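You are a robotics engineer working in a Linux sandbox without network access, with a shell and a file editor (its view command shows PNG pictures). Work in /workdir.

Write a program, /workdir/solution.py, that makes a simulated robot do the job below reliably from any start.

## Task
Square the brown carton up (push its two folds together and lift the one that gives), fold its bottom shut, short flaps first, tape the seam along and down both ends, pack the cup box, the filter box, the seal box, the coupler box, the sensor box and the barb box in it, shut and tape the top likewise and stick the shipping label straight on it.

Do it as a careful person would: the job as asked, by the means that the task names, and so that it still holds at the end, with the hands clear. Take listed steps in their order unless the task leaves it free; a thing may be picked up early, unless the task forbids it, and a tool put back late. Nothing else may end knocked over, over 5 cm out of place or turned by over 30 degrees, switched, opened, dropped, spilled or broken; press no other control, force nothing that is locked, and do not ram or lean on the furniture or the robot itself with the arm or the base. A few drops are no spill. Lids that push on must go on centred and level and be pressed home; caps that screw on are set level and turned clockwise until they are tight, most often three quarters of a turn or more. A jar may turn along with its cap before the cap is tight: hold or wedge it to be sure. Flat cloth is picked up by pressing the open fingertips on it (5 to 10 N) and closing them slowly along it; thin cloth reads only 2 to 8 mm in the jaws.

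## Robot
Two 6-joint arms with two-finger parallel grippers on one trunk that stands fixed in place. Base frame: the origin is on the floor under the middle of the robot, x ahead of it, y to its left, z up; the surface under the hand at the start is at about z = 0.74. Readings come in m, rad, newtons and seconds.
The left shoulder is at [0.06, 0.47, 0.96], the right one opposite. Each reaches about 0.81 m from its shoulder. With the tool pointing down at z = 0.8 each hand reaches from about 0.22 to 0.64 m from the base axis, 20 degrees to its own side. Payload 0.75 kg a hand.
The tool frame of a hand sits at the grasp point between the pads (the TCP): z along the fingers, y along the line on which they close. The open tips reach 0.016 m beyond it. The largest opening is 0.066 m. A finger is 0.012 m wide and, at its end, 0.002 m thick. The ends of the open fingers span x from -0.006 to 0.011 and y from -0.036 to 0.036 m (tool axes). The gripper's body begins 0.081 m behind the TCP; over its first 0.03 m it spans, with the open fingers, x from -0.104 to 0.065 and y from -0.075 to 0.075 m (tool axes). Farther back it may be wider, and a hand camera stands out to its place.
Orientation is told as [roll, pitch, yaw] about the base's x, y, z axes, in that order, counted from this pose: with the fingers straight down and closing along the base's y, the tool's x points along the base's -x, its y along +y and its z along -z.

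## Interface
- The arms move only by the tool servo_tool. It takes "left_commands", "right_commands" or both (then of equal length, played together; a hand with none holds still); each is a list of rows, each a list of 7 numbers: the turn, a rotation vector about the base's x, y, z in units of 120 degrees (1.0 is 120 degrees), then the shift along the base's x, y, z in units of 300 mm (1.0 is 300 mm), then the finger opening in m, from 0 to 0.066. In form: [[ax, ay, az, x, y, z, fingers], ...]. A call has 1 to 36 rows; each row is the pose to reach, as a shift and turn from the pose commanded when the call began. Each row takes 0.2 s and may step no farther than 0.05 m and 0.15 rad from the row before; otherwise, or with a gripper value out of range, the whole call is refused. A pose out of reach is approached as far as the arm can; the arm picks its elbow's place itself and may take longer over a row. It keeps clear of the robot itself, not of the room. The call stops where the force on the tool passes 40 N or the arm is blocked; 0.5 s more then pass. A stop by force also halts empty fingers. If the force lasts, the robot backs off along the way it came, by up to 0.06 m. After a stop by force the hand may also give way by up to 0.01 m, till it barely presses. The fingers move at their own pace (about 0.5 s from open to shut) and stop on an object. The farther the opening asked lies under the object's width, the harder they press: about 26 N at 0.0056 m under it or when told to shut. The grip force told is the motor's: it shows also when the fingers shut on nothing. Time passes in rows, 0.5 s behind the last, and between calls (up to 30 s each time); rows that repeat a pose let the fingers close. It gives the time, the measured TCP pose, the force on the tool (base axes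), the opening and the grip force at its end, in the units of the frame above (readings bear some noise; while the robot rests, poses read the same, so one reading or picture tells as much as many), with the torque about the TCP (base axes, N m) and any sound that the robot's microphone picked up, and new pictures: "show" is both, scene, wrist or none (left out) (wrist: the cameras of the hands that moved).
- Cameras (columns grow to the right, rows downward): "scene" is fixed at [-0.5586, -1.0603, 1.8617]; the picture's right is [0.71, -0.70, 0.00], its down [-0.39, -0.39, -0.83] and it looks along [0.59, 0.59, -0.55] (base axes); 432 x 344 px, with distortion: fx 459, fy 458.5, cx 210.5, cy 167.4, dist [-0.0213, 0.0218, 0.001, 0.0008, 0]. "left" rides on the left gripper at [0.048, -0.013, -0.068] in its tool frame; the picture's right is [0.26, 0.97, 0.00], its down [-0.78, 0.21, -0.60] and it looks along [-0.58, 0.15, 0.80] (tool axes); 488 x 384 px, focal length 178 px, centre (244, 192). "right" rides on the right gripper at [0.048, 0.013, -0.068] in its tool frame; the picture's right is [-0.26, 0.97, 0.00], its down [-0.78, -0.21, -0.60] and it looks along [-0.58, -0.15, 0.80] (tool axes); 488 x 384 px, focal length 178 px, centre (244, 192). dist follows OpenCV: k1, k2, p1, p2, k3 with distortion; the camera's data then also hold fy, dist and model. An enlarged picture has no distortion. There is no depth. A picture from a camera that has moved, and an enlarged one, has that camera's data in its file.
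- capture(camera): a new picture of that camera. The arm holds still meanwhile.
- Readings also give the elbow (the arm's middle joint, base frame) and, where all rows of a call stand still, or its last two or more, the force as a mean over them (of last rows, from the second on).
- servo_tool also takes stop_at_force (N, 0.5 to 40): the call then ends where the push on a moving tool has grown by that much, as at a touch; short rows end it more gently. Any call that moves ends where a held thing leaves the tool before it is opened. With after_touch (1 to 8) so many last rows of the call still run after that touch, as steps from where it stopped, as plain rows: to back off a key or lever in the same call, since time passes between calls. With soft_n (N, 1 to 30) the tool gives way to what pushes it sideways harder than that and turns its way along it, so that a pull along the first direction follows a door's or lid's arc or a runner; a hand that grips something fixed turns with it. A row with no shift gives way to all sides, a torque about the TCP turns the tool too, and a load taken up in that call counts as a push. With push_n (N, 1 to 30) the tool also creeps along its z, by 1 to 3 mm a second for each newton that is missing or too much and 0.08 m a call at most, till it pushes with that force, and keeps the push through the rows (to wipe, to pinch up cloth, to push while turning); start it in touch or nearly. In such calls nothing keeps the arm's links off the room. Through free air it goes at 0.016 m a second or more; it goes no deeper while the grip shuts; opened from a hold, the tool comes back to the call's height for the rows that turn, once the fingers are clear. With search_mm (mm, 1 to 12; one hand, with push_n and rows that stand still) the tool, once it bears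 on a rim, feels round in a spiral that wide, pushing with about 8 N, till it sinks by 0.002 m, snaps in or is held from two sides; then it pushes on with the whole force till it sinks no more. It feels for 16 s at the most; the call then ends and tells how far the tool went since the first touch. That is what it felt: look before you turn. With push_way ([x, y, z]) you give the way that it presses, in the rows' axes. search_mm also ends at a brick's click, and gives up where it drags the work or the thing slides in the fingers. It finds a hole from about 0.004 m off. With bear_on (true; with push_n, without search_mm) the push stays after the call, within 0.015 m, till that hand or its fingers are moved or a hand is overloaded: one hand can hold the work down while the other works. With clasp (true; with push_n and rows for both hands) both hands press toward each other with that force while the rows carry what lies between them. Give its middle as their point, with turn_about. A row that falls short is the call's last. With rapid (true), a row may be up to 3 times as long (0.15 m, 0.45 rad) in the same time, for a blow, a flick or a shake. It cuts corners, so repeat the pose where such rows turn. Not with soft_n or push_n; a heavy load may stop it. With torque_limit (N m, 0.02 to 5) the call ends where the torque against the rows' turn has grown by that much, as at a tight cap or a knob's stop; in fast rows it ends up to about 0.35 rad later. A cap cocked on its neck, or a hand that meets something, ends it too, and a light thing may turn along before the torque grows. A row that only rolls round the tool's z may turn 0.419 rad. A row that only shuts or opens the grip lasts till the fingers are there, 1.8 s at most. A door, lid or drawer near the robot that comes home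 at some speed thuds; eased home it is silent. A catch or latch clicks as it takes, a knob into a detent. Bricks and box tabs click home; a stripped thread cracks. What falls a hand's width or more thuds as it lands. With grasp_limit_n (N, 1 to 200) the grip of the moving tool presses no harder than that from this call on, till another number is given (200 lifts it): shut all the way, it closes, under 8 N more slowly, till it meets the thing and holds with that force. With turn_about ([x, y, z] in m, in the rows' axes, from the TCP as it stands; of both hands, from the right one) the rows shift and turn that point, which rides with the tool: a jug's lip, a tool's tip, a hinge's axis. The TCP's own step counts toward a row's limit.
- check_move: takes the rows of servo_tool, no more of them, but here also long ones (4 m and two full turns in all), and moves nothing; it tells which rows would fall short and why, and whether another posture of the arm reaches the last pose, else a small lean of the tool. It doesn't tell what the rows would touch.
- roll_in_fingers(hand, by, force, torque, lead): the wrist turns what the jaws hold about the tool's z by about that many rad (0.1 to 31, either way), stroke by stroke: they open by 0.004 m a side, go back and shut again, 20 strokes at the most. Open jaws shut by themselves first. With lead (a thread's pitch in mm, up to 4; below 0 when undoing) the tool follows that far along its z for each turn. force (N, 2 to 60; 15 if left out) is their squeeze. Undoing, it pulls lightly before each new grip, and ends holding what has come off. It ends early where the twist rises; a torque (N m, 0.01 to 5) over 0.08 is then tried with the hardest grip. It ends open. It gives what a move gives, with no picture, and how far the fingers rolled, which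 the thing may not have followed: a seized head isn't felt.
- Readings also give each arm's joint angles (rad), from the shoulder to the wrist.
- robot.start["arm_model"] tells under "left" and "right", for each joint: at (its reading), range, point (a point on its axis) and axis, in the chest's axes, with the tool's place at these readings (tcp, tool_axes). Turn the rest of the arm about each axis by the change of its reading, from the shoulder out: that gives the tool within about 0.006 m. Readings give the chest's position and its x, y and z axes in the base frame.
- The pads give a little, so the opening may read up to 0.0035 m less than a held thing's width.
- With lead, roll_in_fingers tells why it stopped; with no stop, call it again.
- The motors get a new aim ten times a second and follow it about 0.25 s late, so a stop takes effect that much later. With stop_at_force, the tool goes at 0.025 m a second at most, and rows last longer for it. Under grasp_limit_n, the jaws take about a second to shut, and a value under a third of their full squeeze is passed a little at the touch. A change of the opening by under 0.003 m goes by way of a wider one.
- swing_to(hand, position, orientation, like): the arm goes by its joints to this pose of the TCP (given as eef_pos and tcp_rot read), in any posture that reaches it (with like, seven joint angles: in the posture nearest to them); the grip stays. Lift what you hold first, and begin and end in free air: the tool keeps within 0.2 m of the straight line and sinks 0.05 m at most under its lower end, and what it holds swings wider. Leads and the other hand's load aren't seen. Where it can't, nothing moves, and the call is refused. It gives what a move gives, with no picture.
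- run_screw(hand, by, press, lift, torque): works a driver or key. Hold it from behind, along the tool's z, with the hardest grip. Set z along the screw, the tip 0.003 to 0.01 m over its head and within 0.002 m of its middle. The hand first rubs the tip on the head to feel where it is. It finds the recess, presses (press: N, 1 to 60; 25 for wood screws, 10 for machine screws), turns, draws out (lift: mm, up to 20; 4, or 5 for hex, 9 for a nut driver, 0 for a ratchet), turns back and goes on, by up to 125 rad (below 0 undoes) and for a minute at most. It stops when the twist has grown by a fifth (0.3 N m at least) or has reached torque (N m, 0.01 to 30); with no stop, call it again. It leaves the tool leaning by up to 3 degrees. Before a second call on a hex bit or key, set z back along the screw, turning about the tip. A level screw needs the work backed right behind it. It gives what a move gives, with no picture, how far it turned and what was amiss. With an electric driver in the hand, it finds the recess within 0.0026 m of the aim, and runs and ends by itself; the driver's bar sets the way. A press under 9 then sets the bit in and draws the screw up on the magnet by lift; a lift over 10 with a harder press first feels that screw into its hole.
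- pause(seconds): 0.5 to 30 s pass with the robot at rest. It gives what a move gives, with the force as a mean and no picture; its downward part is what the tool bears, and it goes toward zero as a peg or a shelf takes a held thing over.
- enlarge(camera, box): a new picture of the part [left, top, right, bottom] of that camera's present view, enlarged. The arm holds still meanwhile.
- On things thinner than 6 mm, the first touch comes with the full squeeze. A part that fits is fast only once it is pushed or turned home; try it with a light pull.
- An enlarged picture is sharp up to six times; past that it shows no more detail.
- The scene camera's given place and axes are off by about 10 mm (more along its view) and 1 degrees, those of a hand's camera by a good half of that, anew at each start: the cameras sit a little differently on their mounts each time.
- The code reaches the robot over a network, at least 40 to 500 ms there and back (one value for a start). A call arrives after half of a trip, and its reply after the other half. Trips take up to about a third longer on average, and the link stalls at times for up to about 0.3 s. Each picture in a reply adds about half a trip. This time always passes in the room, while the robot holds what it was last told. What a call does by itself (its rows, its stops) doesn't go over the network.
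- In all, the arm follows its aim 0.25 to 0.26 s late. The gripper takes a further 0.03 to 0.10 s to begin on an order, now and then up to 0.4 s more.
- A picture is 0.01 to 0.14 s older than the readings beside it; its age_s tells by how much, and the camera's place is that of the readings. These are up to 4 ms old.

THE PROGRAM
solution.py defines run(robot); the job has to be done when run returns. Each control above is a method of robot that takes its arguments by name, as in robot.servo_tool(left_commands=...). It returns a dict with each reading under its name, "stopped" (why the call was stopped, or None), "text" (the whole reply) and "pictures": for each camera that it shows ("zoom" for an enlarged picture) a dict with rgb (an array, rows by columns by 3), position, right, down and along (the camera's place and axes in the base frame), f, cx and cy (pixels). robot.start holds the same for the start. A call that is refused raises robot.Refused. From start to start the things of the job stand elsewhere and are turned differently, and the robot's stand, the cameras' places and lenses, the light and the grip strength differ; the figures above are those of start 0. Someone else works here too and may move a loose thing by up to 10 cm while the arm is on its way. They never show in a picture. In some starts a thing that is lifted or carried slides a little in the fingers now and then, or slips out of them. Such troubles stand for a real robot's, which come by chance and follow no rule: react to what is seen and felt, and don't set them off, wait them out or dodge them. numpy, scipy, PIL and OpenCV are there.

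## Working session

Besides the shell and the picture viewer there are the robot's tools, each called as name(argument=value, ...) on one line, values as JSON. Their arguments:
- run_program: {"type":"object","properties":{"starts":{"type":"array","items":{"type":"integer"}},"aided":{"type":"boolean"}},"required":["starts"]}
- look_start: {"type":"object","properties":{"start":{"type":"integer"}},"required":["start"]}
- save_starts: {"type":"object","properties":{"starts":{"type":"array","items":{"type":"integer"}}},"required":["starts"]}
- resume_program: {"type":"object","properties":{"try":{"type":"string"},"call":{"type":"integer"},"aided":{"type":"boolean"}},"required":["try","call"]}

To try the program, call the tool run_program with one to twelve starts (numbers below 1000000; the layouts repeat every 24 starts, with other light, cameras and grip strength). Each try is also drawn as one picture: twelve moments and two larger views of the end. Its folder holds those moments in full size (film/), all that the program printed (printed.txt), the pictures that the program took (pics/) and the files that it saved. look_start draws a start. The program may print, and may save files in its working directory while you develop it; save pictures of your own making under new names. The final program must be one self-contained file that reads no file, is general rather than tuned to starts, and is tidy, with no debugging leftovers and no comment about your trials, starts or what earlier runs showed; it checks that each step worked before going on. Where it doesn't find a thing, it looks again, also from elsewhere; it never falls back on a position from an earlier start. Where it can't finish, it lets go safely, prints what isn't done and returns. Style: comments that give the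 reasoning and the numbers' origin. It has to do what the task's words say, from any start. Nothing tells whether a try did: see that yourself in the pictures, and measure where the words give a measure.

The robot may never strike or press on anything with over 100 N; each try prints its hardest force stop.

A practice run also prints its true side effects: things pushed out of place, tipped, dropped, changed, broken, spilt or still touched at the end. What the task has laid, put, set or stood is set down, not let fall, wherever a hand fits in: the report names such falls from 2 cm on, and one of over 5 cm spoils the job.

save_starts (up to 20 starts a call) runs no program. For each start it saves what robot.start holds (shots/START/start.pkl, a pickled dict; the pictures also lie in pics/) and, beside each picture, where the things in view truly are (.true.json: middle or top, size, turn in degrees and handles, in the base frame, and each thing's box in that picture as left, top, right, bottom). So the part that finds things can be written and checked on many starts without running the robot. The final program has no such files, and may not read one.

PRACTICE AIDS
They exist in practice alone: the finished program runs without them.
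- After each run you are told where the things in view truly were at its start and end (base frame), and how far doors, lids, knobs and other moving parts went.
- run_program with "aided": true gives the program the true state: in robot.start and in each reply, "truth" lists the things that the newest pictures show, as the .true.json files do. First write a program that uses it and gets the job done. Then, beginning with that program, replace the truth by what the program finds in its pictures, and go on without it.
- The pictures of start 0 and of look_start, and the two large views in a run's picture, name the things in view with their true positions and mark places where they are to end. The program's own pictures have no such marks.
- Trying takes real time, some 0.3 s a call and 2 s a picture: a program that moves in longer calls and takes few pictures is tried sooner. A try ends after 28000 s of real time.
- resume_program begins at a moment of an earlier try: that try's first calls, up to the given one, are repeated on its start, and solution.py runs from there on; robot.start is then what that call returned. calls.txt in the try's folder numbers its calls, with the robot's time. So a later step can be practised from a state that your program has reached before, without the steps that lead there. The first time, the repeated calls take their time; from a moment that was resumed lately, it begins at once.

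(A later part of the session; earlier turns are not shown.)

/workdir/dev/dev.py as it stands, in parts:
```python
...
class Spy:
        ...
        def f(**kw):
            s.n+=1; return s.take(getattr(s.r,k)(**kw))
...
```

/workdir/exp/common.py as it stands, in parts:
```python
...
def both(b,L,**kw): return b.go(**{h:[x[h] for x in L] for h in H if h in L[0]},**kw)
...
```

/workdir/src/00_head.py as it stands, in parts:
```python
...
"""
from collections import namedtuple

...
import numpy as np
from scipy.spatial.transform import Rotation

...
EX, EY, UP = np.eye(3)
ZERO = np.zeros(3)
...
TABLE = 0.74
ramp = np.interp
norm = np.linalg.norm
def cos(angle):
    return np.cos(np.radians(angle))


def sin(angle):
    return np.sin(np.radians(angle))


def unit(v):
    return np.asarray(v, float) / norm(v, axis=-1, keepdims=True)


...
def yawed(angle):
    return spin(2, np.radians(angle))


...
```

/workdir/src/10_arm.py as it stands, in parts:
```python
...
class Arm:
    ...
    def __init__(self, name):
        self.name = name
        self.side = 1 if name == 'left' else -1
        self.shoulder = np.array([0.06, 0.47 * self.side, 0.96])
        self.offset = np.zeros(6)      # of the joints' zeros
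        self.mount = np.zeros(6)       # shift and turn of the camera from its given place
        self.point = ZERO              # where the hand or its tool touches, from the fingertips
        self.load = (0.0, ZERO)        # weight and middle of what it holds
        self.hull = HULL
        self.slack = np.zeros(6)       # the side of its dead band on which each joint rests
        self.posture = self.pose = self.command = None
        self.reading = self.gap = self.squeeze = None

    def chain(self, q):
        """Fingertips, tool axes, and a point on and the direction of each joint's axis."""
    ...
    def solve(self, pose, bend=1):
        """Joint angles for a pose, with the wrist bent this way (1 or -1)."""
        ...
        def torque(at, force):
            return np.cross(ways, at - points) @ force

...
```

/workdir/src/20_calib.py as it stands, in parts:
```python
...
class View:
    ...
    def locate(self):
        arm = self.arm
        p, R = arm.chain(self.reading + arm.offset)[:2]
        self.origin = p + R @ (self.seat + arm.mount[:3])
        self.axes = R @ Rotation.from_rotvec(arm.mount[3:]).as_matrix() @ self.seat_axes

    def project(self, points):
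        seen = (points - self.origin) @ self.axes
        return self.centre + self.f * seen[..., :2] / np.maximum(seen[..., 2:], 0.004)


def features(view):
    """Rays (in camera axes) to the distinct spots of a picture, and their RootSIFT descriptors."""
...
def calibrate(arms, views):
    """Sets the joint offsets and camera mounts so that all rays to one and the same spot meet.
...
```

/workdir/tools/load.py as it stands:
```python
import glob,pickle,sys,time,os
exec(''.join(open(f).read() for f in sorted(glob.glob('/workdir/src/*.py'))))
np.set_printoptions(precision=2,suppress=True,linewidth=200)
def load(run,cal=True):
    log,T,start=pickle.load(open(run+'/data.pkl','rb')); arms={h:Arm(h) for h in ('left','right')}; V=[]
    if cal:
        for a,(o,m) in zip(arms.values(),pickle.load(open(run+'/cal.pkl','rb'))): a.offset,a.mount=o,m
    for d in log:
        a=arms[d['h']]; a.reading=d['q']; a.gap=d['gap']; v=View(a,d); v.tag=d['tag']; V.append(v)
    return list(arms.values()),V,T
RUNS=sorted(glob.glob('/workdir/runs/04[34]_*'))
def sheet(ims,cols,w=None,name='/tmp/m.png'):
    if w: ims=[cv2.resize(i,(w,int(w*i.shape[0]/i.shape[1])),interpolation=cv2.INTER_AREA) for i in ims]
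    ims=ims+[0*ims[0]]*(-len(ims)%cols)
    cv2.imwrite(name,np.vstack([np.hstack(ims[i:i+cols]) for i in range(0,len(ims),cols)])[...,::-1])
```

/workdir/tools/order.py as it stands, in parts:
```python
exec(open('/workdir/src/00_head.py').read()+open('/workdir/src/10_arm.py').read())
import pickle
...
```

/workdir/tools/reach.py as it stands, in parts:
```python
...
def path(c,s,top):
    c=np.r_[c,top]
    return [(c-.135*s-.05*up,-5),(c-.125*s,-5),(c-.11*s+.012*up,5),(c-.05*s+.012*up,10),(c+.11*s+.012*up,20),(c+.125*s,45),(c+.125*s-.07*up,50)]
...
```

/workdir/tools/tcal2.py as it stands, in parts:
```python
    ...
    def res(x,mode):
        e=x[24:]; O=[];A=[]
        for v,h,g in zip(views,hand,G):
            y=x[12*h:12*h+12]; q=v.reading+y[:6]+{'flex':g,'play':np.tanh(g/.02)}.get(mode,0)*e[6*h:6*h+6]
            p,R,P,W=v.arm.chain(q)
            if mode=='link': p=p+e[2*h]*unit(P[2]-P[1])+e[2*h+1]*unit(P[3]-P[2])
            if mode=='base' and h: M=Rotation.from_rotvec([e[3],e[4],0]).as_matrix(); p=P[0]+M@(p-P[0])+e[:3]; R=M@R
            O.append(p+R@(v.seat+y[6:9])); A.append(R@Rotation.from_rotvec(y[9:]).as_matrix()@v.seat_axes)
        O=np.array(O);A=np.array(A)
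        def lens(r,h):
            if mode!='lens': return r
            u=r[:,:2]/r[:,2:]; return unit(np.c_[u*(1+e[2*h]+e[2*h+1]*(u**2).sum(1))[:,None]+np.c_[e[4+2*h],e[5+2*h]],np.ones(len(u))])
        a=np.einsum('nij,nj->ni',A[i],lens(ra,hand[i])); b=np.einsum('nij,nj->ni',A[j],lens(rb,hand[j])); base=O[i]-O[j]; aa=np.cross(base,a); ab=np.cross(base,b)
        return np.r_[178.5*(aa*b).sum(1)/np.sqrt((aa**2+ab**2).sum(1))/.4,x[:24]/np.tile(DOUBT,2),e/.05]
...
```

```bash
cd /workdir; sed -i 's/^from collections import namedtuple/import itertools\nfrom collections import namedtuple/; s/^from scipy.spatial.transform import Rotation/from scipy.optimize import minimize\nfrom scipy.spatial.transform import Rotation/' src/00_head.py
python3 - <<'E'
import re
p='/workdir/src/10_arm.py'; s=open(p).read()
s=s.replace("""        self.point = ZERO ""","""        self.grey = np.full(3, 145.0)  # how that camera renders the grey table
        self.point = ZERO """)
open(p,'w').write(s)
E
cat > src/30_vision.py <<'E'
# ---------------------------------------------------------------- finding things

# Hue (degrees in the plane of red less green and green less blue), and the saturations between
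# which a pixel goes from not having the colour to having it.
HUES = {'card': (49, .02, .085), 'tape': (47, .13, .19), 'red': (3, .08, .2), 'yellow': (77, .1, .2),
        'green': (170, .09, .15), 'blue': (249, .15, .22)}
BOXES = {'cup': 'green', 'filter': 'white', 'seal': 'black', 'coupler': 'blue', 'sensor': 'red',
         'barb': 'yellow'}


def grey_of(views):
    """The typical colour of what is bright and pale, mostly the table."""
    pixels = np.concatenate([view.rgb[view.clear > 0][::17] for view in views]).astype(float)
    return np.median(pixels[(pixels.min(1) > 0.7 * pixels.max(1)) & (pixels.max(1) > 80)], axis=0)


def evidence(view, colour):
    """For each pixel: how far it has the colour, times its say; and its say."""
    rgb = view.rgb
    if colour in BOXES.values():  # lettering is no hole in a thing: wipe it out
        rgb = cv2.morphologyEx(rgb, cv2.MORPH_CLOSE if colour in ('white', 'yellow') else cv2.MORPH_OPEN,
                               np.ones((3, 3)))
    r, g, b = cv2.split(((rgb + 1.0) / view.arm.grey).astype(np.float32))
    light = (r + g + b) / 3
    chroma = (r - g + 1j * (g - b)) / (3 * light + 0.03)
    say = view.clear
    if colour == 'black':
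        has = ramp(light, [.28, .48], [1, 0]) * ramp(abs(chroma), [.05, .11], [1, 0])
    elif colour == 'white':
        has = ramp(light, [.7, 1.5], [0, 1]) * ramp(abs(chroma), [.04, .09], [1, 0])
    else:
        hue, faint, full = HUES[colour]
        chroma = chroma * np.exp(-1j * np.radians(hue))
        has = ramp(chroma.real, [faint, full], [0, 1]) * ramp(abs(np.angle(chroma, deg=True)), [16, 28], [1, 0])
        has = has * ramp(light, [.12, .2], [0, 1])
        say = say * np.maximum(has, ramp(light, [.3, .6], [.05, 1]))  # dark grey may be an arm in front
    return np.dstack([has * say, say]).astype(np.float32)


def contrast(faces, views, maps):
    """How much more of a colour lies within the outline of these faces than in a rim round it."""
    sums = np.zeros((2, 2))
    for view, layers in zip(views, maps):
        outlines = [view.project(face) for face in faces]
        corners = np.concatenate(outlines)
        low = np.maximum(corners.min(0) - 6, 0).astype(int)
        high = np.clip(corners.max(0) + 7, low, layers.shape[1::-1]).astype(int)
        part = layers[low[1]:high[1], low[0]:high[0]]
        if part.size:
            inside = np.zeros(part.shape[:2], np.uint8)
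            for outline in outlines:
                cv2.fillConvexPoly(inside, ((outline - low) * 16).astype(np.int32), 1, cv2.LINE_8, 4)
            rim = cv2.dilate(inside, np.ones((9, 9), np.uint8)) - inside
            for total, mask in zip(sums, (inside, rim)):
                total += np.array(cv2.mean(part, mask)[:2]) * cv2.countNonZero(mask)
    # The constants count against a place of which hardly anything is seen.
    return sums[0, 0] / (sums[0, 1] + 60) - (sums[1, 0] + 20) / (sums[1, 1] + 20)


def find(views, colour, shape, guess, pitch, span=0):
    """Fits the outline of shape(*values) to a colour. Returns the values and their contrast.

    The best few points of a grid of this pitch, which reaches span either way, are refined.
    """
    maps = [evidence(view, colour) for view in views]
    guess, pitch = np.array(guess, float), np.array(pitch, float)

    def misfit(x):
        return -contrast(shape(*(guess + x * pitch)), views, maps)

    def refine(x, size):
        simplex = np.vstack([x, x + size * np.eye(len(x))])
        return minimize(misfit, x, method='Nelder-Mead',
                        options={'initial_simplex': simplex, 'xatol': abs(size) / 20, 'fatol': 1}).x

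    counts = np.round(span / pitch).astype(int)
    grid = np.array(list(itertools.product(*(range(-n, n + 1) for n in counts))), float)
    best = min((refine(x, 0.7) for x in sorted(grid, key=misfit)[:4]), key=misfit)
    best = refine(refine(best, -0.5), 0.2)
    return guess + best * pitch, -misfit(best)


def table_edge(views):
    """The table's near edge as (x at y = 0, slope): the line with the darker floor all along it."""
    y = np.linspace(-0.5, 0.6, 56)

    def step(line):
        points = np.c_[line[0] + line[1] * y, y, np.full_like(y, TABLE)]
        ratios = []
        for view in views:
            u, v = view.project(np.array([points - 0.008 * EX, points + 0.008 * EX])).round().astype(int).T
            seen = ((u >= 0) & (u < view.clear.shape[1]) & (v >= 0) & (v < view.clear.shape[0])).all(1)
            u, v = u[seen], v[seen]
            light = view.rgb[v, u].sum(2)[view.clear[v, u].all(1)] + 60.0
            ratios += list(np.clip(light[:, 1] / light[:, 0] - 1, -0.3, 0.3))
        return sum(ratios) / (len(ratios) + 20)

    return max(itertools.product(np.arange(0.17, 0.48, 0.005), np.arange(-0.2, 0.21, 0.02)), key=step)


def prism(outline, low, high):
    """The faces of an upright prism."""
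    top, bottom = (np.c_[outline, np.full(len(outline), z)] for z in (high, low))
    return [top] + [np.array([top[i - 1], top[i], bottom[i], bottom[i - 1]]) for i in range(len(top))]


def oblong(length, width):
    return np.array([[1, 1], [-1, 1], [-1, -1], [1, -1]]) * [length / 2, width / 2]


def placed(faces, x, y, yaw):
    R = yawed(yaw)
    return [face @ R.T + [x, y, 0] for face in faces]


E
cat > tools/tvis.py <<'E'
exec(open('/workdir/tools/load.py').read())
circ=lambda r:r*np.c_[cos(np.arange(0,360,20)),sin(np.arange(0,360,20))]
for run in RUNS[:int(sys.argv[1])]:
    arms,V,T=load(run)
    for a in arms: a.grey=grey_of([v for v in V if v.arm is a and v.tag=='cal'])
    t0=time.time(); e=table_edge(V[:2]); print(run[-7:],'edge',np.round(e,3),'%.1fs'%(time.time()-t0))
    t=T['brown carton']; c=np.array(t['centre'])+.08*yawed(t['yaw'])[:,0]; g=np.r_[c[:2],t['yaw'],.748,.386,.256]
    for a in arms:
        x,q=find([v for v in V if v.arm is a],'card',lambda x,y,w,z,l,b:placed(prism(oblong(l,b),0,z)[:1],x,y,w),g,[.01,.01,2,.005,.005,.005]); print('  flat',a.name[0],((x-g)*[1e3,1e3,1,1e3,1e3,1e3]).round(1),'%.2f'%q)
    t=T['red tape gun']; c=np.array(t['handles'][0]); g=np.r_[c[:2],t['yaw'],.12,.03,.784,.129,.0225,.038,.795]
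    x,q=find([v for v in V if v.arm is arms[1]],'red',lambda x,y,w,l,b,z,hx,hy,r,hz:placed(prism(oblong(l,b),2*.769-z,z)+prism(circ(r)+[hx,hy],0,hz)[:1],x,y,w),g,[.01,.01,2]+[.003]*7); print('  gun',((x-g)*([1e3,1e3,1]+[1e3]*7)).round(1),'%.2f'%q)
E
python3 tools/tvis.py 12
```

```text
start20 edge [0.25 0.02] 0.1s
  flat l [-0.6 -4.5 -1.   1.2  0.6  4.8] 0.88
  flat r [ 0.4 -6.6 -0.7 -1.1 -5.8  5.5] 0.89
  gun [ -2.5  -3.9  -1.   11.6 -10.   -2.7  -3.1   3.6  -0.9  -4.1] 0.91
start11 edge [ 0.2 -0. ] 0.2s
  flat l [ 1.1 -0.4  0.1  3.8 -4.2  3.1] 0.96
  flat r [ 0.3  1.9 -0.1 -1.1 -2.7  9.4] 0.96
  gun [  2.6   0.7   0.8   9.2 -10.   -1.1  -0.5   1.7  -0.7  -1.3] 0.93
start12 edge [ 0.25 -0.02] 0.1s
  flat l [-0.1  5.2  1.   2.8 -0.6  6.8] 0.95
  flat r [ 2.   1.1  1.4  2.8 -4.6  7.4] 0.94
  gun [ 9.5  6.2  1.4  5.8 -3.9 -4.4 -1.   0.9 -0.4 -1.5] 0.88
start13 edge [ 0.25 -0.02] 0.2s
  flat l [4.2 2.1 1.  0.9 0.1 6.3] 0.89
  flat r [ 5.   2.   0.9  4.3 -7.7  3.9] 0.93
  gun [13.7  2.7  0.9  6.2 -9.4 -1.8 -7.7  2.8 -0.8 -0.4] 0.94
start15 edge [ 0.3 -0. ] 0.2s
  flat l [-2.   2.2  0.4  1.2  1.1  5.5] 0.95
  flat r [-0.7  0.9  0.3  1.8 -4.6  6.4] 0.96
  gun [ 2.4  0.5  0.8  2.9 -9.1 -1.7 -2.1  2.1 -0.7 -1. ] 0.94
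start19 edge [ 0.3  -0.02] 0.2s
  flat l [ 1.5  4.6  1.1  0.  -4.7  4. ] 0.96
  flat r [ 4.7  3.7  0.7 -2.8 -2.8 10.2] 0.92
  gun [ 13.2   2.8   1.1   9.2 -10.2   0.1  -5.6   2.7  -0.4  -4. ] 0.88
_start2 edge [ 0.34 -0.  ] 0.2s
  flat l [-3.4  1.5  1.1 -0.4  0.9  8.6] 0.95
  flat r [-2.4  3.1  0.5 -1.2 -5.8  9.5] 0.95
  gun [ 6.   5.4  1.   9.1 -9.6 -2.6 -4.7  2.6 -1.1 -3.2] 0.93
start21 edge [ 0.24 -0.  ] 0.2s
  flat l [-3.6 -1.8  1.2  0.4  0.   5.6] 0.95
  flat r [-2.5 -2.2  0.  -0.7 -6.8  5. ] 0.96
  gun [ 3.4 -0.3  1.4  7.4 -9.7 -0.9 -5.6  0.5 -0.8 -1.4] 0.94
start23 edge [0.34 0.02] 0.2s
  flat l [-6.1 -8.5 -0.2 -5.4  5.2  6.8] 0.95
  flat r [-7.  -6.7  0.1 -2.3 -4.8  6. ] 0.95
  gun [ -5.4  -4.1  -0.2  11.  -11.7   0.2  -2.2   2.6  -1.1  -5.3] 0.93
_start5 edge [ 0.35 -0.  ] 0.2s
  flat l [ 2.1  0.8  0.9 -0.2 -0.7  4.2] 0.95
  flat r [ 3.5 -0.6  0.3  0.1 -4.7  5.8] 0.97
  gun [ 5.4  0.1  0.3 14.1 -8.9 -1.6 -3.3  1.2 -0.7 -2.7] 0.91
_start7 edge [ 0.26 -0.02] 0.2s
  flat l [5.8 3.9 1.4 1.  1.  5.9] 0.93
  flat r [  5.7   2.7   1.2   1.9 -11.1   5.7] 0.92
  gun [ 13.    5.1  -0.4   9.6 -10.1  -0.5  -4.5   5.5  -0.7  -0.2] 0.95
_start8 edge [0.25 0.02] 0.2s
  flat l [ 2.4 -3.1  0.   2.7 -3.3  5.4] 0.90
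  flat r [ 3.8 -9.9 -1.1  2.9 -0.1  5.3] 0.85
  gun [  4.8  -3.2  -0.6   9.1 -11.1  -0.   -5.    3.4  -0.9  -0.4] 0.95
```

```bash
cd /workdir; cat > tools/tcal3.py <<'E'
exec(open('/workdir/tools/load.py').read())
def grav(a,q):
    p,R,points,ways=a.chain(q); shoulder,_,elbow,wrist=points[:4]; torque=lambda at,f:np.cross(ways,at-points)@f
    return (torque(shoulder + 0.68 * (elbow - shoulder), -7.75 * UP) * [1, 1, 0, 0, 0, 0]+ torque(elbow + 0.6 * (wrist - elbow), -7.16 * UP) * [1, 1, 1, 0, 0, 0]+ torque(wrist + R @ [-0.005, 0, 0.09], -6.87 * UP))
OUT={}
for run in RUNS:
    arms,V,T=load(run); views=V
    if not os.path.exists(run+'/m.pkl'):
        found=[features(v) for v in views]; matches=[]
        for i,(rays,looks) in enumerate(found):
            for j,(orr,ol) in enumerate(found[:i]):
                d=1-looks@ol.T; best=d.argmin(1); n1,n2=np.partition(d,1,axis=1)[:,:2].T
                matches+=[(i,j,rays[k],orr[best[k]]) for k in np.flatnonzero((n1<.6*n2)&(d.argmin(0)[best]==np.arange(len(best))))]
        pickle.dump(list(map(np.array,zip(*matches))),open(run+'/m.pkl','wb'))
    i,j,ra,rb=pickle.load(open(run+'/m.pkl','rb')); hand=np.array([arms.index(v.arm) for v in views]); G=[grav(v.arm,v.reading) for v in views]
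    x0=np.concatenate([np.r_[a.offset,a.mount] for a in arms])
    def res(x):
        e=x[24:]; O=[];A=[]
        for v,h,g in zip(views,hand,G):
            y=x[12*h:12*h+12]; q=v.reading+y[:6]; q[1:5]+=g[1:5]*e[4+4*h:8+4*h]
            p,R,P,W=v.arm.chain(q); l=e[12+4*h:16+4*h]
            p=p+l[0]*unit(P[2]-P[1])+l[1]*unit(P[3]-P[2])+l[2]*W[1]+l[3]*np.cross(W[1],UP)
            if h: M=Rotation.from_rotvec([e[2],e[3],0]).as_matrix(); p=P[0]+M@(p-P[0])+[0,e[0],e[1]]; R=M@R
            O.append(p+R@(v.seat+y[6:9])); A.append(R@Rotation.from_rotvec(y[9:]).as_matrix()@v.seat_axes)
        O=np.array(O);A=np.array(A)
        def lens(r,h):
            u=r[:,:2]/r[:,2:]; return unit(np.c_[u*(1+e[20+h])[:,None]+np.c_[e[22+2*h],e[23+2*h]],np.ones(len(u))])
        a=np.einsum('nij,nj->ni',A[i],lens(ra,hand[i])); b=np.einsum('nij,nj->ni',A[j],lens(rb,hand[j])); base=O[i]-O[j]; aa=np.cross(base,a); ab=np.cross(base,b)
        return 178.5*(aa*b).sum(1)/np.sqrt((aa**2+ab**2).sum(1))/.4
    x0=np.r_[x0,np.zeros(26)]; k=abs(res(x0))<10; i,j,ra,rb=i[k],j[k],ra[k],rb[k]; r=res(x0)
    Jm=np.array([(res(x0+d)-r)*1e5 for d in np.eye(50)*1e-5]).T; pri=np.r_[DOUBT,DOUBT,np.full(26,.01)]**-2.
    for name,idx in dict(none=[],yz=[0,1],base=range(4),flex=range(4,12),link=range(12,20),lens=range(20,26),all=range(26)).items():
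        k=list(range(24))+[24+m for m in idx]; s=np.zeros(len(k)); Jk=Jm[:,k]
        for it in range(25):
            e=r+Jk@s; w=1/(1+e**2); s=-np.linalg.solve(Jk.T*w@Jk+np.diag(pri[k]),Jk.T*w@r+pri[k]*x0[k])
        OUT.setdefault(name,[]).append(np.r_[np.log1p(e**2).sum()/2,s[24:]*1e3])
b=np.array(OUT['none'])[:,0]; print(b.round())
for n,o in list(OUT.items())[1:]:
    o=np.array(o); print(n,(b-o[:,0]).round()); print('   mean',o[:,1:].mean(0).round(1)); print('   sd  ',o[:,1:].std(0).round(1))
E
python3 tools/tcal3.py
```

```text
[8028. 3283. 4173. 2955. 4481. 8083. 3370. 3988. 3345. 3073. 2895. 3160.]
yz [  8. 225. 314.  10. 291. 400. 110.   6.  37.  73.  29.  14.]
   mean [0.4 4.8]
   sd   [1.9 4.5]
base [ 69. 303. 363.  21. 340. 462. 118.   7.  54. 108. 100.  25.]
   mean [-1.3 -0.   3.3 -5.2]
   sd   [2.2 1.4 3.3 7.1]
flex [114. 239. 312.  16. 309. 528. 100. 142.  67.  92.  71.  35.]
   mean [-0.  -0.1  1.3  0.6  0.1 -0.5 -3.5 -0.5]
   sd   [0.1 0.2 2.3 0.9 0.3 1.  2.6 1.1]
link [ 53. 136. 147.   8. 203. 470.  82. 108.  20.  85.  31.  25.]
   mean [-1.4  0.1 -0.1  0.1  2.   0.6 -0.7 -1.4]
   sd   [1.  0.6 0.4 0.6 1.8 0.9 0.8 1.4]
lens [ 20.  67. 121.   9. 100. 157.  21.  10.  25.  23.  16.  37.]
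   mean [-1.4  2.4 -0.4 -2.1 -1.7  1.9]
   sd   [2.2 2.9 1.  2.2 1.7 1.5]
all [245. 330. 463.  47. 378. 747. 131. 248.  92. 132. 136.  81.]
   mean [-3.9  0.2  2.  -6.  -0.2  0.2 -0.8 -0.1 -0.2 -0.6 -0.8  0.7  1.   0.8  0.  -1.3  1.2  0.9 -1.  -0.3 -0.2  0.  -0.1 -0.7 -0.2 -1. ]
   sd   [5.6 2.9 3.7 7.9 0.2 0.3 1.6 1.  0.4 1.7 0.9 1.3 2.7 2.3 0.4 0.7 2.5 2.9 1.4 1.5 1.5 3.4 0.4 0.9 2.2 1.1]
```

```bash
cd /workdir; cat > tools/tcal4.py <<'E'
exec(open('/workdir/tools/load.py').read())
from scipy.ndimage import map_coordinates
# plane sweep: height at which the views of a hand agree best on a textured patch; then the shift between both hands
def ortho(v,P):
    uv=v.project(P); ok=map_coordinates(v.clear,[uv[...,1],uv[...,0]],order=0)>0
    if ok.mean()<.995: return None
    g=map_coordinates(v.g,[uv[...,1],uv[...,0]],order=1); g=cv2.GaussianBlur(g,(0,0),1.5)-cv2.GaussianBlur(g,(0,0),6); g-=g.mean(); return g/norm(g)
for run in RUNS:
    arms,V,T=load(run); s=run[-7:]
    if len(sys.argv)>1: calibrate(arms,V)
    for v in V: v.g=np.log(v.rgb.mean(2)+30)
    for n,off,h,z0 in (('brown carton',[.05,-.045,0],.04,.752),('brown carton',[.05,.06,0],.04,.752),('shipping label',ZERO,.03,.8155),('seal box',ZERO,.018,.783),('sensor box',ZERO,.018,.783)):
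        t=T[n]; c=np.array(t['centre'])+yawed(t['yaw'])@off; u=np.arange(-h,h,.001); P=np.stack(np.meshgrid(c[0]+u,c[1]+u,[z0]),-1)[:,:,0]; s+=' | '+n[:5]; M=[]
        for a in arms:
            W=[v for v in V if v.arm is a and unit(v.origin-c)[2]>.55 and all(ortho(v,P+d*UP) is not None for d in (-.01,0,.01))]
            if len(W)<3: continue
            Z=np.arange(-.009,.009,.0005); sc=[norm(sum(ortho(v,P+z*UP) for v in W)) for z in Z]; z=Z[np.argmax(sc)]; s+=' %s%d %4.1f'%(a.name[0],len(W),z*1e3); M.append(sum(ortho(v,P+z*UP) for v in W))
        if len(M)==2:
            r=cv2.matchTemplate(M[0].astype(np.float32),M[1][10:-10,10:-10].astype(np.float32),cv2.TM_CCORR_NORMED); s+=' d%s'%(np.array(cv2.minMaxLoc(r)[3])-10)
    print(s)
E
python3 tools/tcal4.py
```

```text
start20 | brown l4 -0.5 r4 -3.5 d[-1 -1] | brown l4 -0.5 r3 -7.5 d[-3 -3] | shipp | seal  l4 -1.0 | senso l4 -2.0
start11 | brown l4  3.5 r3 -3.0 d[-1 -5] | brown l6  3.5 r4  0.0 d[-2 -2] | shipp | seal  l5  4.5 | senso l4  3.5
start12 | brown l3  6.0 r4 -4.5 d[0 1] | brown l4  7.0 r4 -2.0 d[-2  3] | shipp r4 -1.5 | seal  l4 -0.5 | senso l6 -1.5
start13 | brown l4  1.0 r6  1.5 d[ 0 -1] | brown r5  2.0 | shipp r5  0.5 | seal  l4  1.5 | senso l3  2.5
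start15 | brown l4  4.5 r5 -0.5 d[-1  1] | brown l4  3.5 r4 -1.0 d[-1 -1] | shipp r3  1.5 | seal  l4  2.0 | senso l5  3.5
start19 | brown l5  0.5 | brown l10  0.0 r4 -0.5 d[-1  2] | shipp r3 -1.0 | seal  l6  0.0 | senso l11 -1.0
_start2 | brown l6  1.5 r4 -2.0 d[-1 -2] | brown l6  0.5 r3 -2.5 d[-2 -2] | shipp r4 -2.0 | seal  l3 -2.5 | senso l4 -4.5
start21 | brown l5  2.0 r4 -1.0 d[-1  0] | brown l6  1.5 r3 -0.5 d[-1  0] | shipp | seal  l5 -0.5 | senso l5 -1.0
start23 | brown l3 -1.5 r5 -4.5 d[-2  0] | brown l3 -1.0 r9 -4.5 d[-1  2] | shipp r3 -3.0 | seal  l9 -3.0 | senso l12 -3.0 r4 -6.0 d[-1 -2]
_start5 | brown l4 -1.0 r5 -3.0 d[-1 -3] | brown l5 -0.5 r6 -3.0 d[-2 -2] | shipp r3 -1.0 | seal  l6  0.0 | senso l11  0.0
_start7 | brown l6  0.0 r4 -2.0 d[-1 -3] | brown l5  0.0 r5 -1.0 d[ 0 -2] | shipp r4  1.5 | seal  l4  0.5 | senso l7  0.0
_start8 | brown l4  3.0 | brown l5  3.0 r4  1.0 d[0 1] | shipp | seal  l4  1.0 | senso l3  1.5
```

```bash
cd /workdir; cat > tools/tcal5.py <<'E'
exec(open('/workdir/tools/load.py').read())
import scipy.sparse as sp
from scipy.sparse.csgraph import connected_components
mode=sys.argv[1]
for run in RUNS:
    arms,V,T=load(run); views=V; hand=np.array([arms.index(v.arm) for v in views])
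    if not os.path.exists(run+'/m2.pkl'):
        found=[features(v) for v in views]; M=[]; base=np.cumsum([0]+[len(f[0]) for f in found])
        for i,(rays,looks) in enumerate(found):
            for j,(orr,ol) in enumerate(found[:i]):
                d=1-looks@ol.T; best=d.argmin(1); n1,n2=np.partition(d,1,axis=1)[:,:2].T
                M+=[(base[i]+k,base[j]+best[k]) for k in np.flatnonzero((n1<.8*n2)&(d.argmin(0)[best]==np.arange(len(best))))]
        pickle.dump((np.array(M),np.concatenate([f[0] for f in found]),np.repeat(np.arange(len(views)),np.diff(base))),open(run+'/m2.pkl','wb'))
    M,rays,vi=pickle.load(open(run+'/m2.pkl','rb'))
    def world(x):
        for arm,values in zip(arms,x.reshape(2,12)*DOUBT): arm.offset,arm.mount=values[:6],values[6:]
        for v in views: v.locate()
        return np.array([v.origin for v in views])[vi],np.einsum('nij,nj->ni',np.array([v.axes for v in views])[vi],rays)
    def epi(x):
        O,W=world(x); a,b=W[M[:,0]],W[M[:,1]]; base=O[M[:,0]]-O[M[:,1]]; aa=np.cross(base,a); ab=np.cross(base,b)
        return 178.5*(aa*b).sum(1)/np.sqrt((aa**2+ab**2).sum(1))
    x=np.concatenate([np.r_[a.offset,a.mount]/DOUBT for a in arms]); M=M[abs(epi(x))<1.2]
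    n,lab=connected_components(sp.coo_matrix((np.ones(len(M)),M.T),shape=(len(rays),)*2),directed=False)
    k=np.bincount(lab)[lab]>=3; rays,vi=rays[k],vi[k]; lab=np.unique(lab[k],return_inverse=True)[1]; S=sp.csr_matrix((np.ones(len(lab)),(lab,np.arange(len(lab)))))
    def ba(x,w):
        O,W=world(x); N=(np.eye(3)-W[:,:,None]*W[:,None])*w[:,None,None]
        X=np.linalg.solve((S@N.reshape(-1,9)).reshape(-1,3,3)+1e-9*np.eye(3),(S@np.einsum('nij,nj->ni',N,O))[...,None])[...,0]; d=X[lab]-O
        return 178.5*(unit(d)-W),norm(d,axis=1),X
    w=np.ones(len(lab))
    for tol in np.geomspace(2,.4,10):
        for _ in range(3): e,d,X=ba(x,w); rw=1/(tol*(1+(e**2).sum(1)/tol**2))**2; w=rw/d**2
        e=ba(x,w)[0]; Jm=np.array([(ba(x+nd,w)[0]-e).ravel()*1e3 for nd in 1e-3*np.eye(24)]).T
        if mode=='bal':
            c=np.unique((X/.1).round(),axis=0,return_inverse=True)[1].ravel()[lab]; rw=rw/np.maximum(1,np.bincount(c)[c]/60)
        W3=np.repeat(rw,3); x=x-np.linalg.solve(Jm.T*W3@Jm+np.eye(24),Jm.T*W3@e.ravel()+x)
    world(x); good=norm(e,axis=1)<1; both=(S@(good*hand[vi])>0)&(S@(good*(1-hand[vi]))>0)
    print(run[-7:],len(X),both.sum(),(both&(X[:,0]<.65)).sum(),np.median(norm(e,axis=1)).round(2),end='; ')
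    pickle.dump([(a.offset,a.mount) for a in arms],open(run+'/cal_%s.pkl'%mode,'wb'))
print()
E
sed -i "s#run+'/cal.pkl','rb'#run+'/cal%s.pkl'%os.environ.get('CAL',''),'rb'#" tools/load.py
export OMP_NUM_THREADS=1; (python3 tools/tcal5.py ba; CAL=_ba python3 tools/tcal4.py) ; (python3 tools/tcal5.py bal; CAL=_bal python3 tools/tcal4.py)
```

```text
start20 758 0 0 nan; start11 608 310 30 0.65; start12 740 0 0 nan; start13 611 0 0 nan; start15 703 455 33 0.91; start19 750 0 0 nan; _start2 650 290 40 0.74; start21 698 393 34 0.57; start23 646 301 40 0.57; _start5 725 0 0 nan; _start7 590 0 0 nan; _start8 663 0 0 nan; 
start20 | brown | brown | shipp | seal  | senso
start11 | brown l4  3.0 r3 -3.0 d[ 0 -5] | brown l6  3.0 r4 -0.5 d[ 0 -3] | shipp | seal  l5  4.0 | senso l4  3.0
start12 | brown | brown | shipp | seal  | senso
start13 | brown | brown | shipp | seal  | senso
start15 | brown | brown | shipp | seal  | senso
start19 | brown | brown | shipp | seal  | senso
_start2 | brown l6  1.0 r4 -2.0 d[ 0 -2] | brown l6  0.5 r3 -2.5 d[ 0 -2] | shipp r4 -1.5 | seal  l3 -3.0 | senso l4 -3.5
start21 | brown l5  1.0 r4  0.0 d[0 0] | brown l6  0.5 r3 -0.5 d[-1  0] | shipp | seal  l4 -0.5 | senso l5 -1.0
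start23 | brown l3 -2.0 r5 -4.0 d[-1 -1] | brown l4 -2.0 r9 -4.5 d[0 0] | shipp r3 -3.0 | seal  l9 -3.5 | senso l12 -3.5 r4 -5.5 d[-1 -2]
_start5 | brown | brown | shipp | seal  | senso
_start7 | brown | brown | shipp | seal  | senso
_start8 | brown | brown | shipp | seal  | senso
start20 758 0 0 nan; start11 608 310 33 0.67; start12 740 0 0 nan; start13 611 365 49 0.54; start15 703 0 0 nan; start19 750 0 0 nan; _start2 650 289 39 0.73; start21 698 393 32 0.58; start23 646 0 0 nan; _start5 725 328 68 0.49; _start7 590 0 0 nan; _start8 663 0 0 nan; 
start20 | brown | brown | shipp | seal  | senso
start11 | brown l4  3.0 r3 -2.5 d[ 1 -5] | brown l6  3.0 r4 -1.0 d[ 0 -3] | shipp | seal  l4  3.5 | senso l4  3.0
start12 | brown | brown | shipp | seal  | senso
start13 | brown l4  1.0 r6  1.5 d[1 0] | brown r5  1.5 | shipp r5  0.0 | seal  l4  1.0 | senso l3  2.0
start15 | brown | brown | shipp | seal  | senso
start19 | brown | brown | shipp | seal  | senso
_start2 | brown l6  1.0 r4 -2.0 d[-1 -1] | brown l6  0.0 r3 -3.0 d[-1 -2] | shipp r4 -1.5 | seal  l3 -3.5 | senso l4 -3.5
start21 | brown l5  1.0 r4  0.0 d[0 0] | brown l6  0.5 r3  0.0 d[0 0] | shipp | seal  l4 -1.0 | senso l5 -1.0
start23 | brown | brown | shipp | seal  | senso
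_start5 | brown l4 -0.5 r5 -2.0 d[-2 -2] | brown l5  0.0 r7 -2.5 d[-1 -1] | shipp r3 -1.5 | seal  l6  0.0 | senso l9  0.0
_start7 | brown | brown | shipp | seal  | senso
_start8 | brown | brown | shipp | seal  | senso<string>:32: RuntimeWarning: invalid value encountered in divide
<string>:364: RuntimeWarning: invalid value encountered in cast
<string>:32: RuntimeWarning: invalid value encountered in divide
<string>:364: RuntimeWarning: invalid value encountered in cast
```

```bash
cd /workdir; cat > tools/tortho.py <<'E'
exec(open('/workdir/tools/load.py').read())
ims=[]
for run in RUNS:
    arms,V,T=load(run); e=table_edge(V[:2])
    y,x=np.meshgrid(np.arange(.7,-.7,-.003),np.arange(.9,.12,-.003)); P=np.dstack([x,y,0*x+.745]); best=np.zeros(x.shape); im=np.zeros(P.shape,np.uint8)
    for v in V[:2]+V[28:34]:
        uv=v.project(P).astype(np.float32); w=cv2.remap(v.clear,uv,None,0)*unit(v.origin-P)[...,2]; k=w>best; best[k]=w[k]; im[k]=cv2.remap(v.rgb,uv,None,1)[k]
    im[abs(x-e[0]-e[1]*y)<.002]=(0,255,0)
    for X in (.3,.4,.5,.6,.7,.8): im[(abs(x-X)<.0016)&(abs((y*10+.5)%1-.5)<.06)]=(255,0,0)
    cv2.putText(im,run.split('start')[1],(5,20),0,.7,(255,255,0),2); ims.append(im)
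sheet(ims,4)
E
python3 tools/tortho.py
```

```text
(no output)
```

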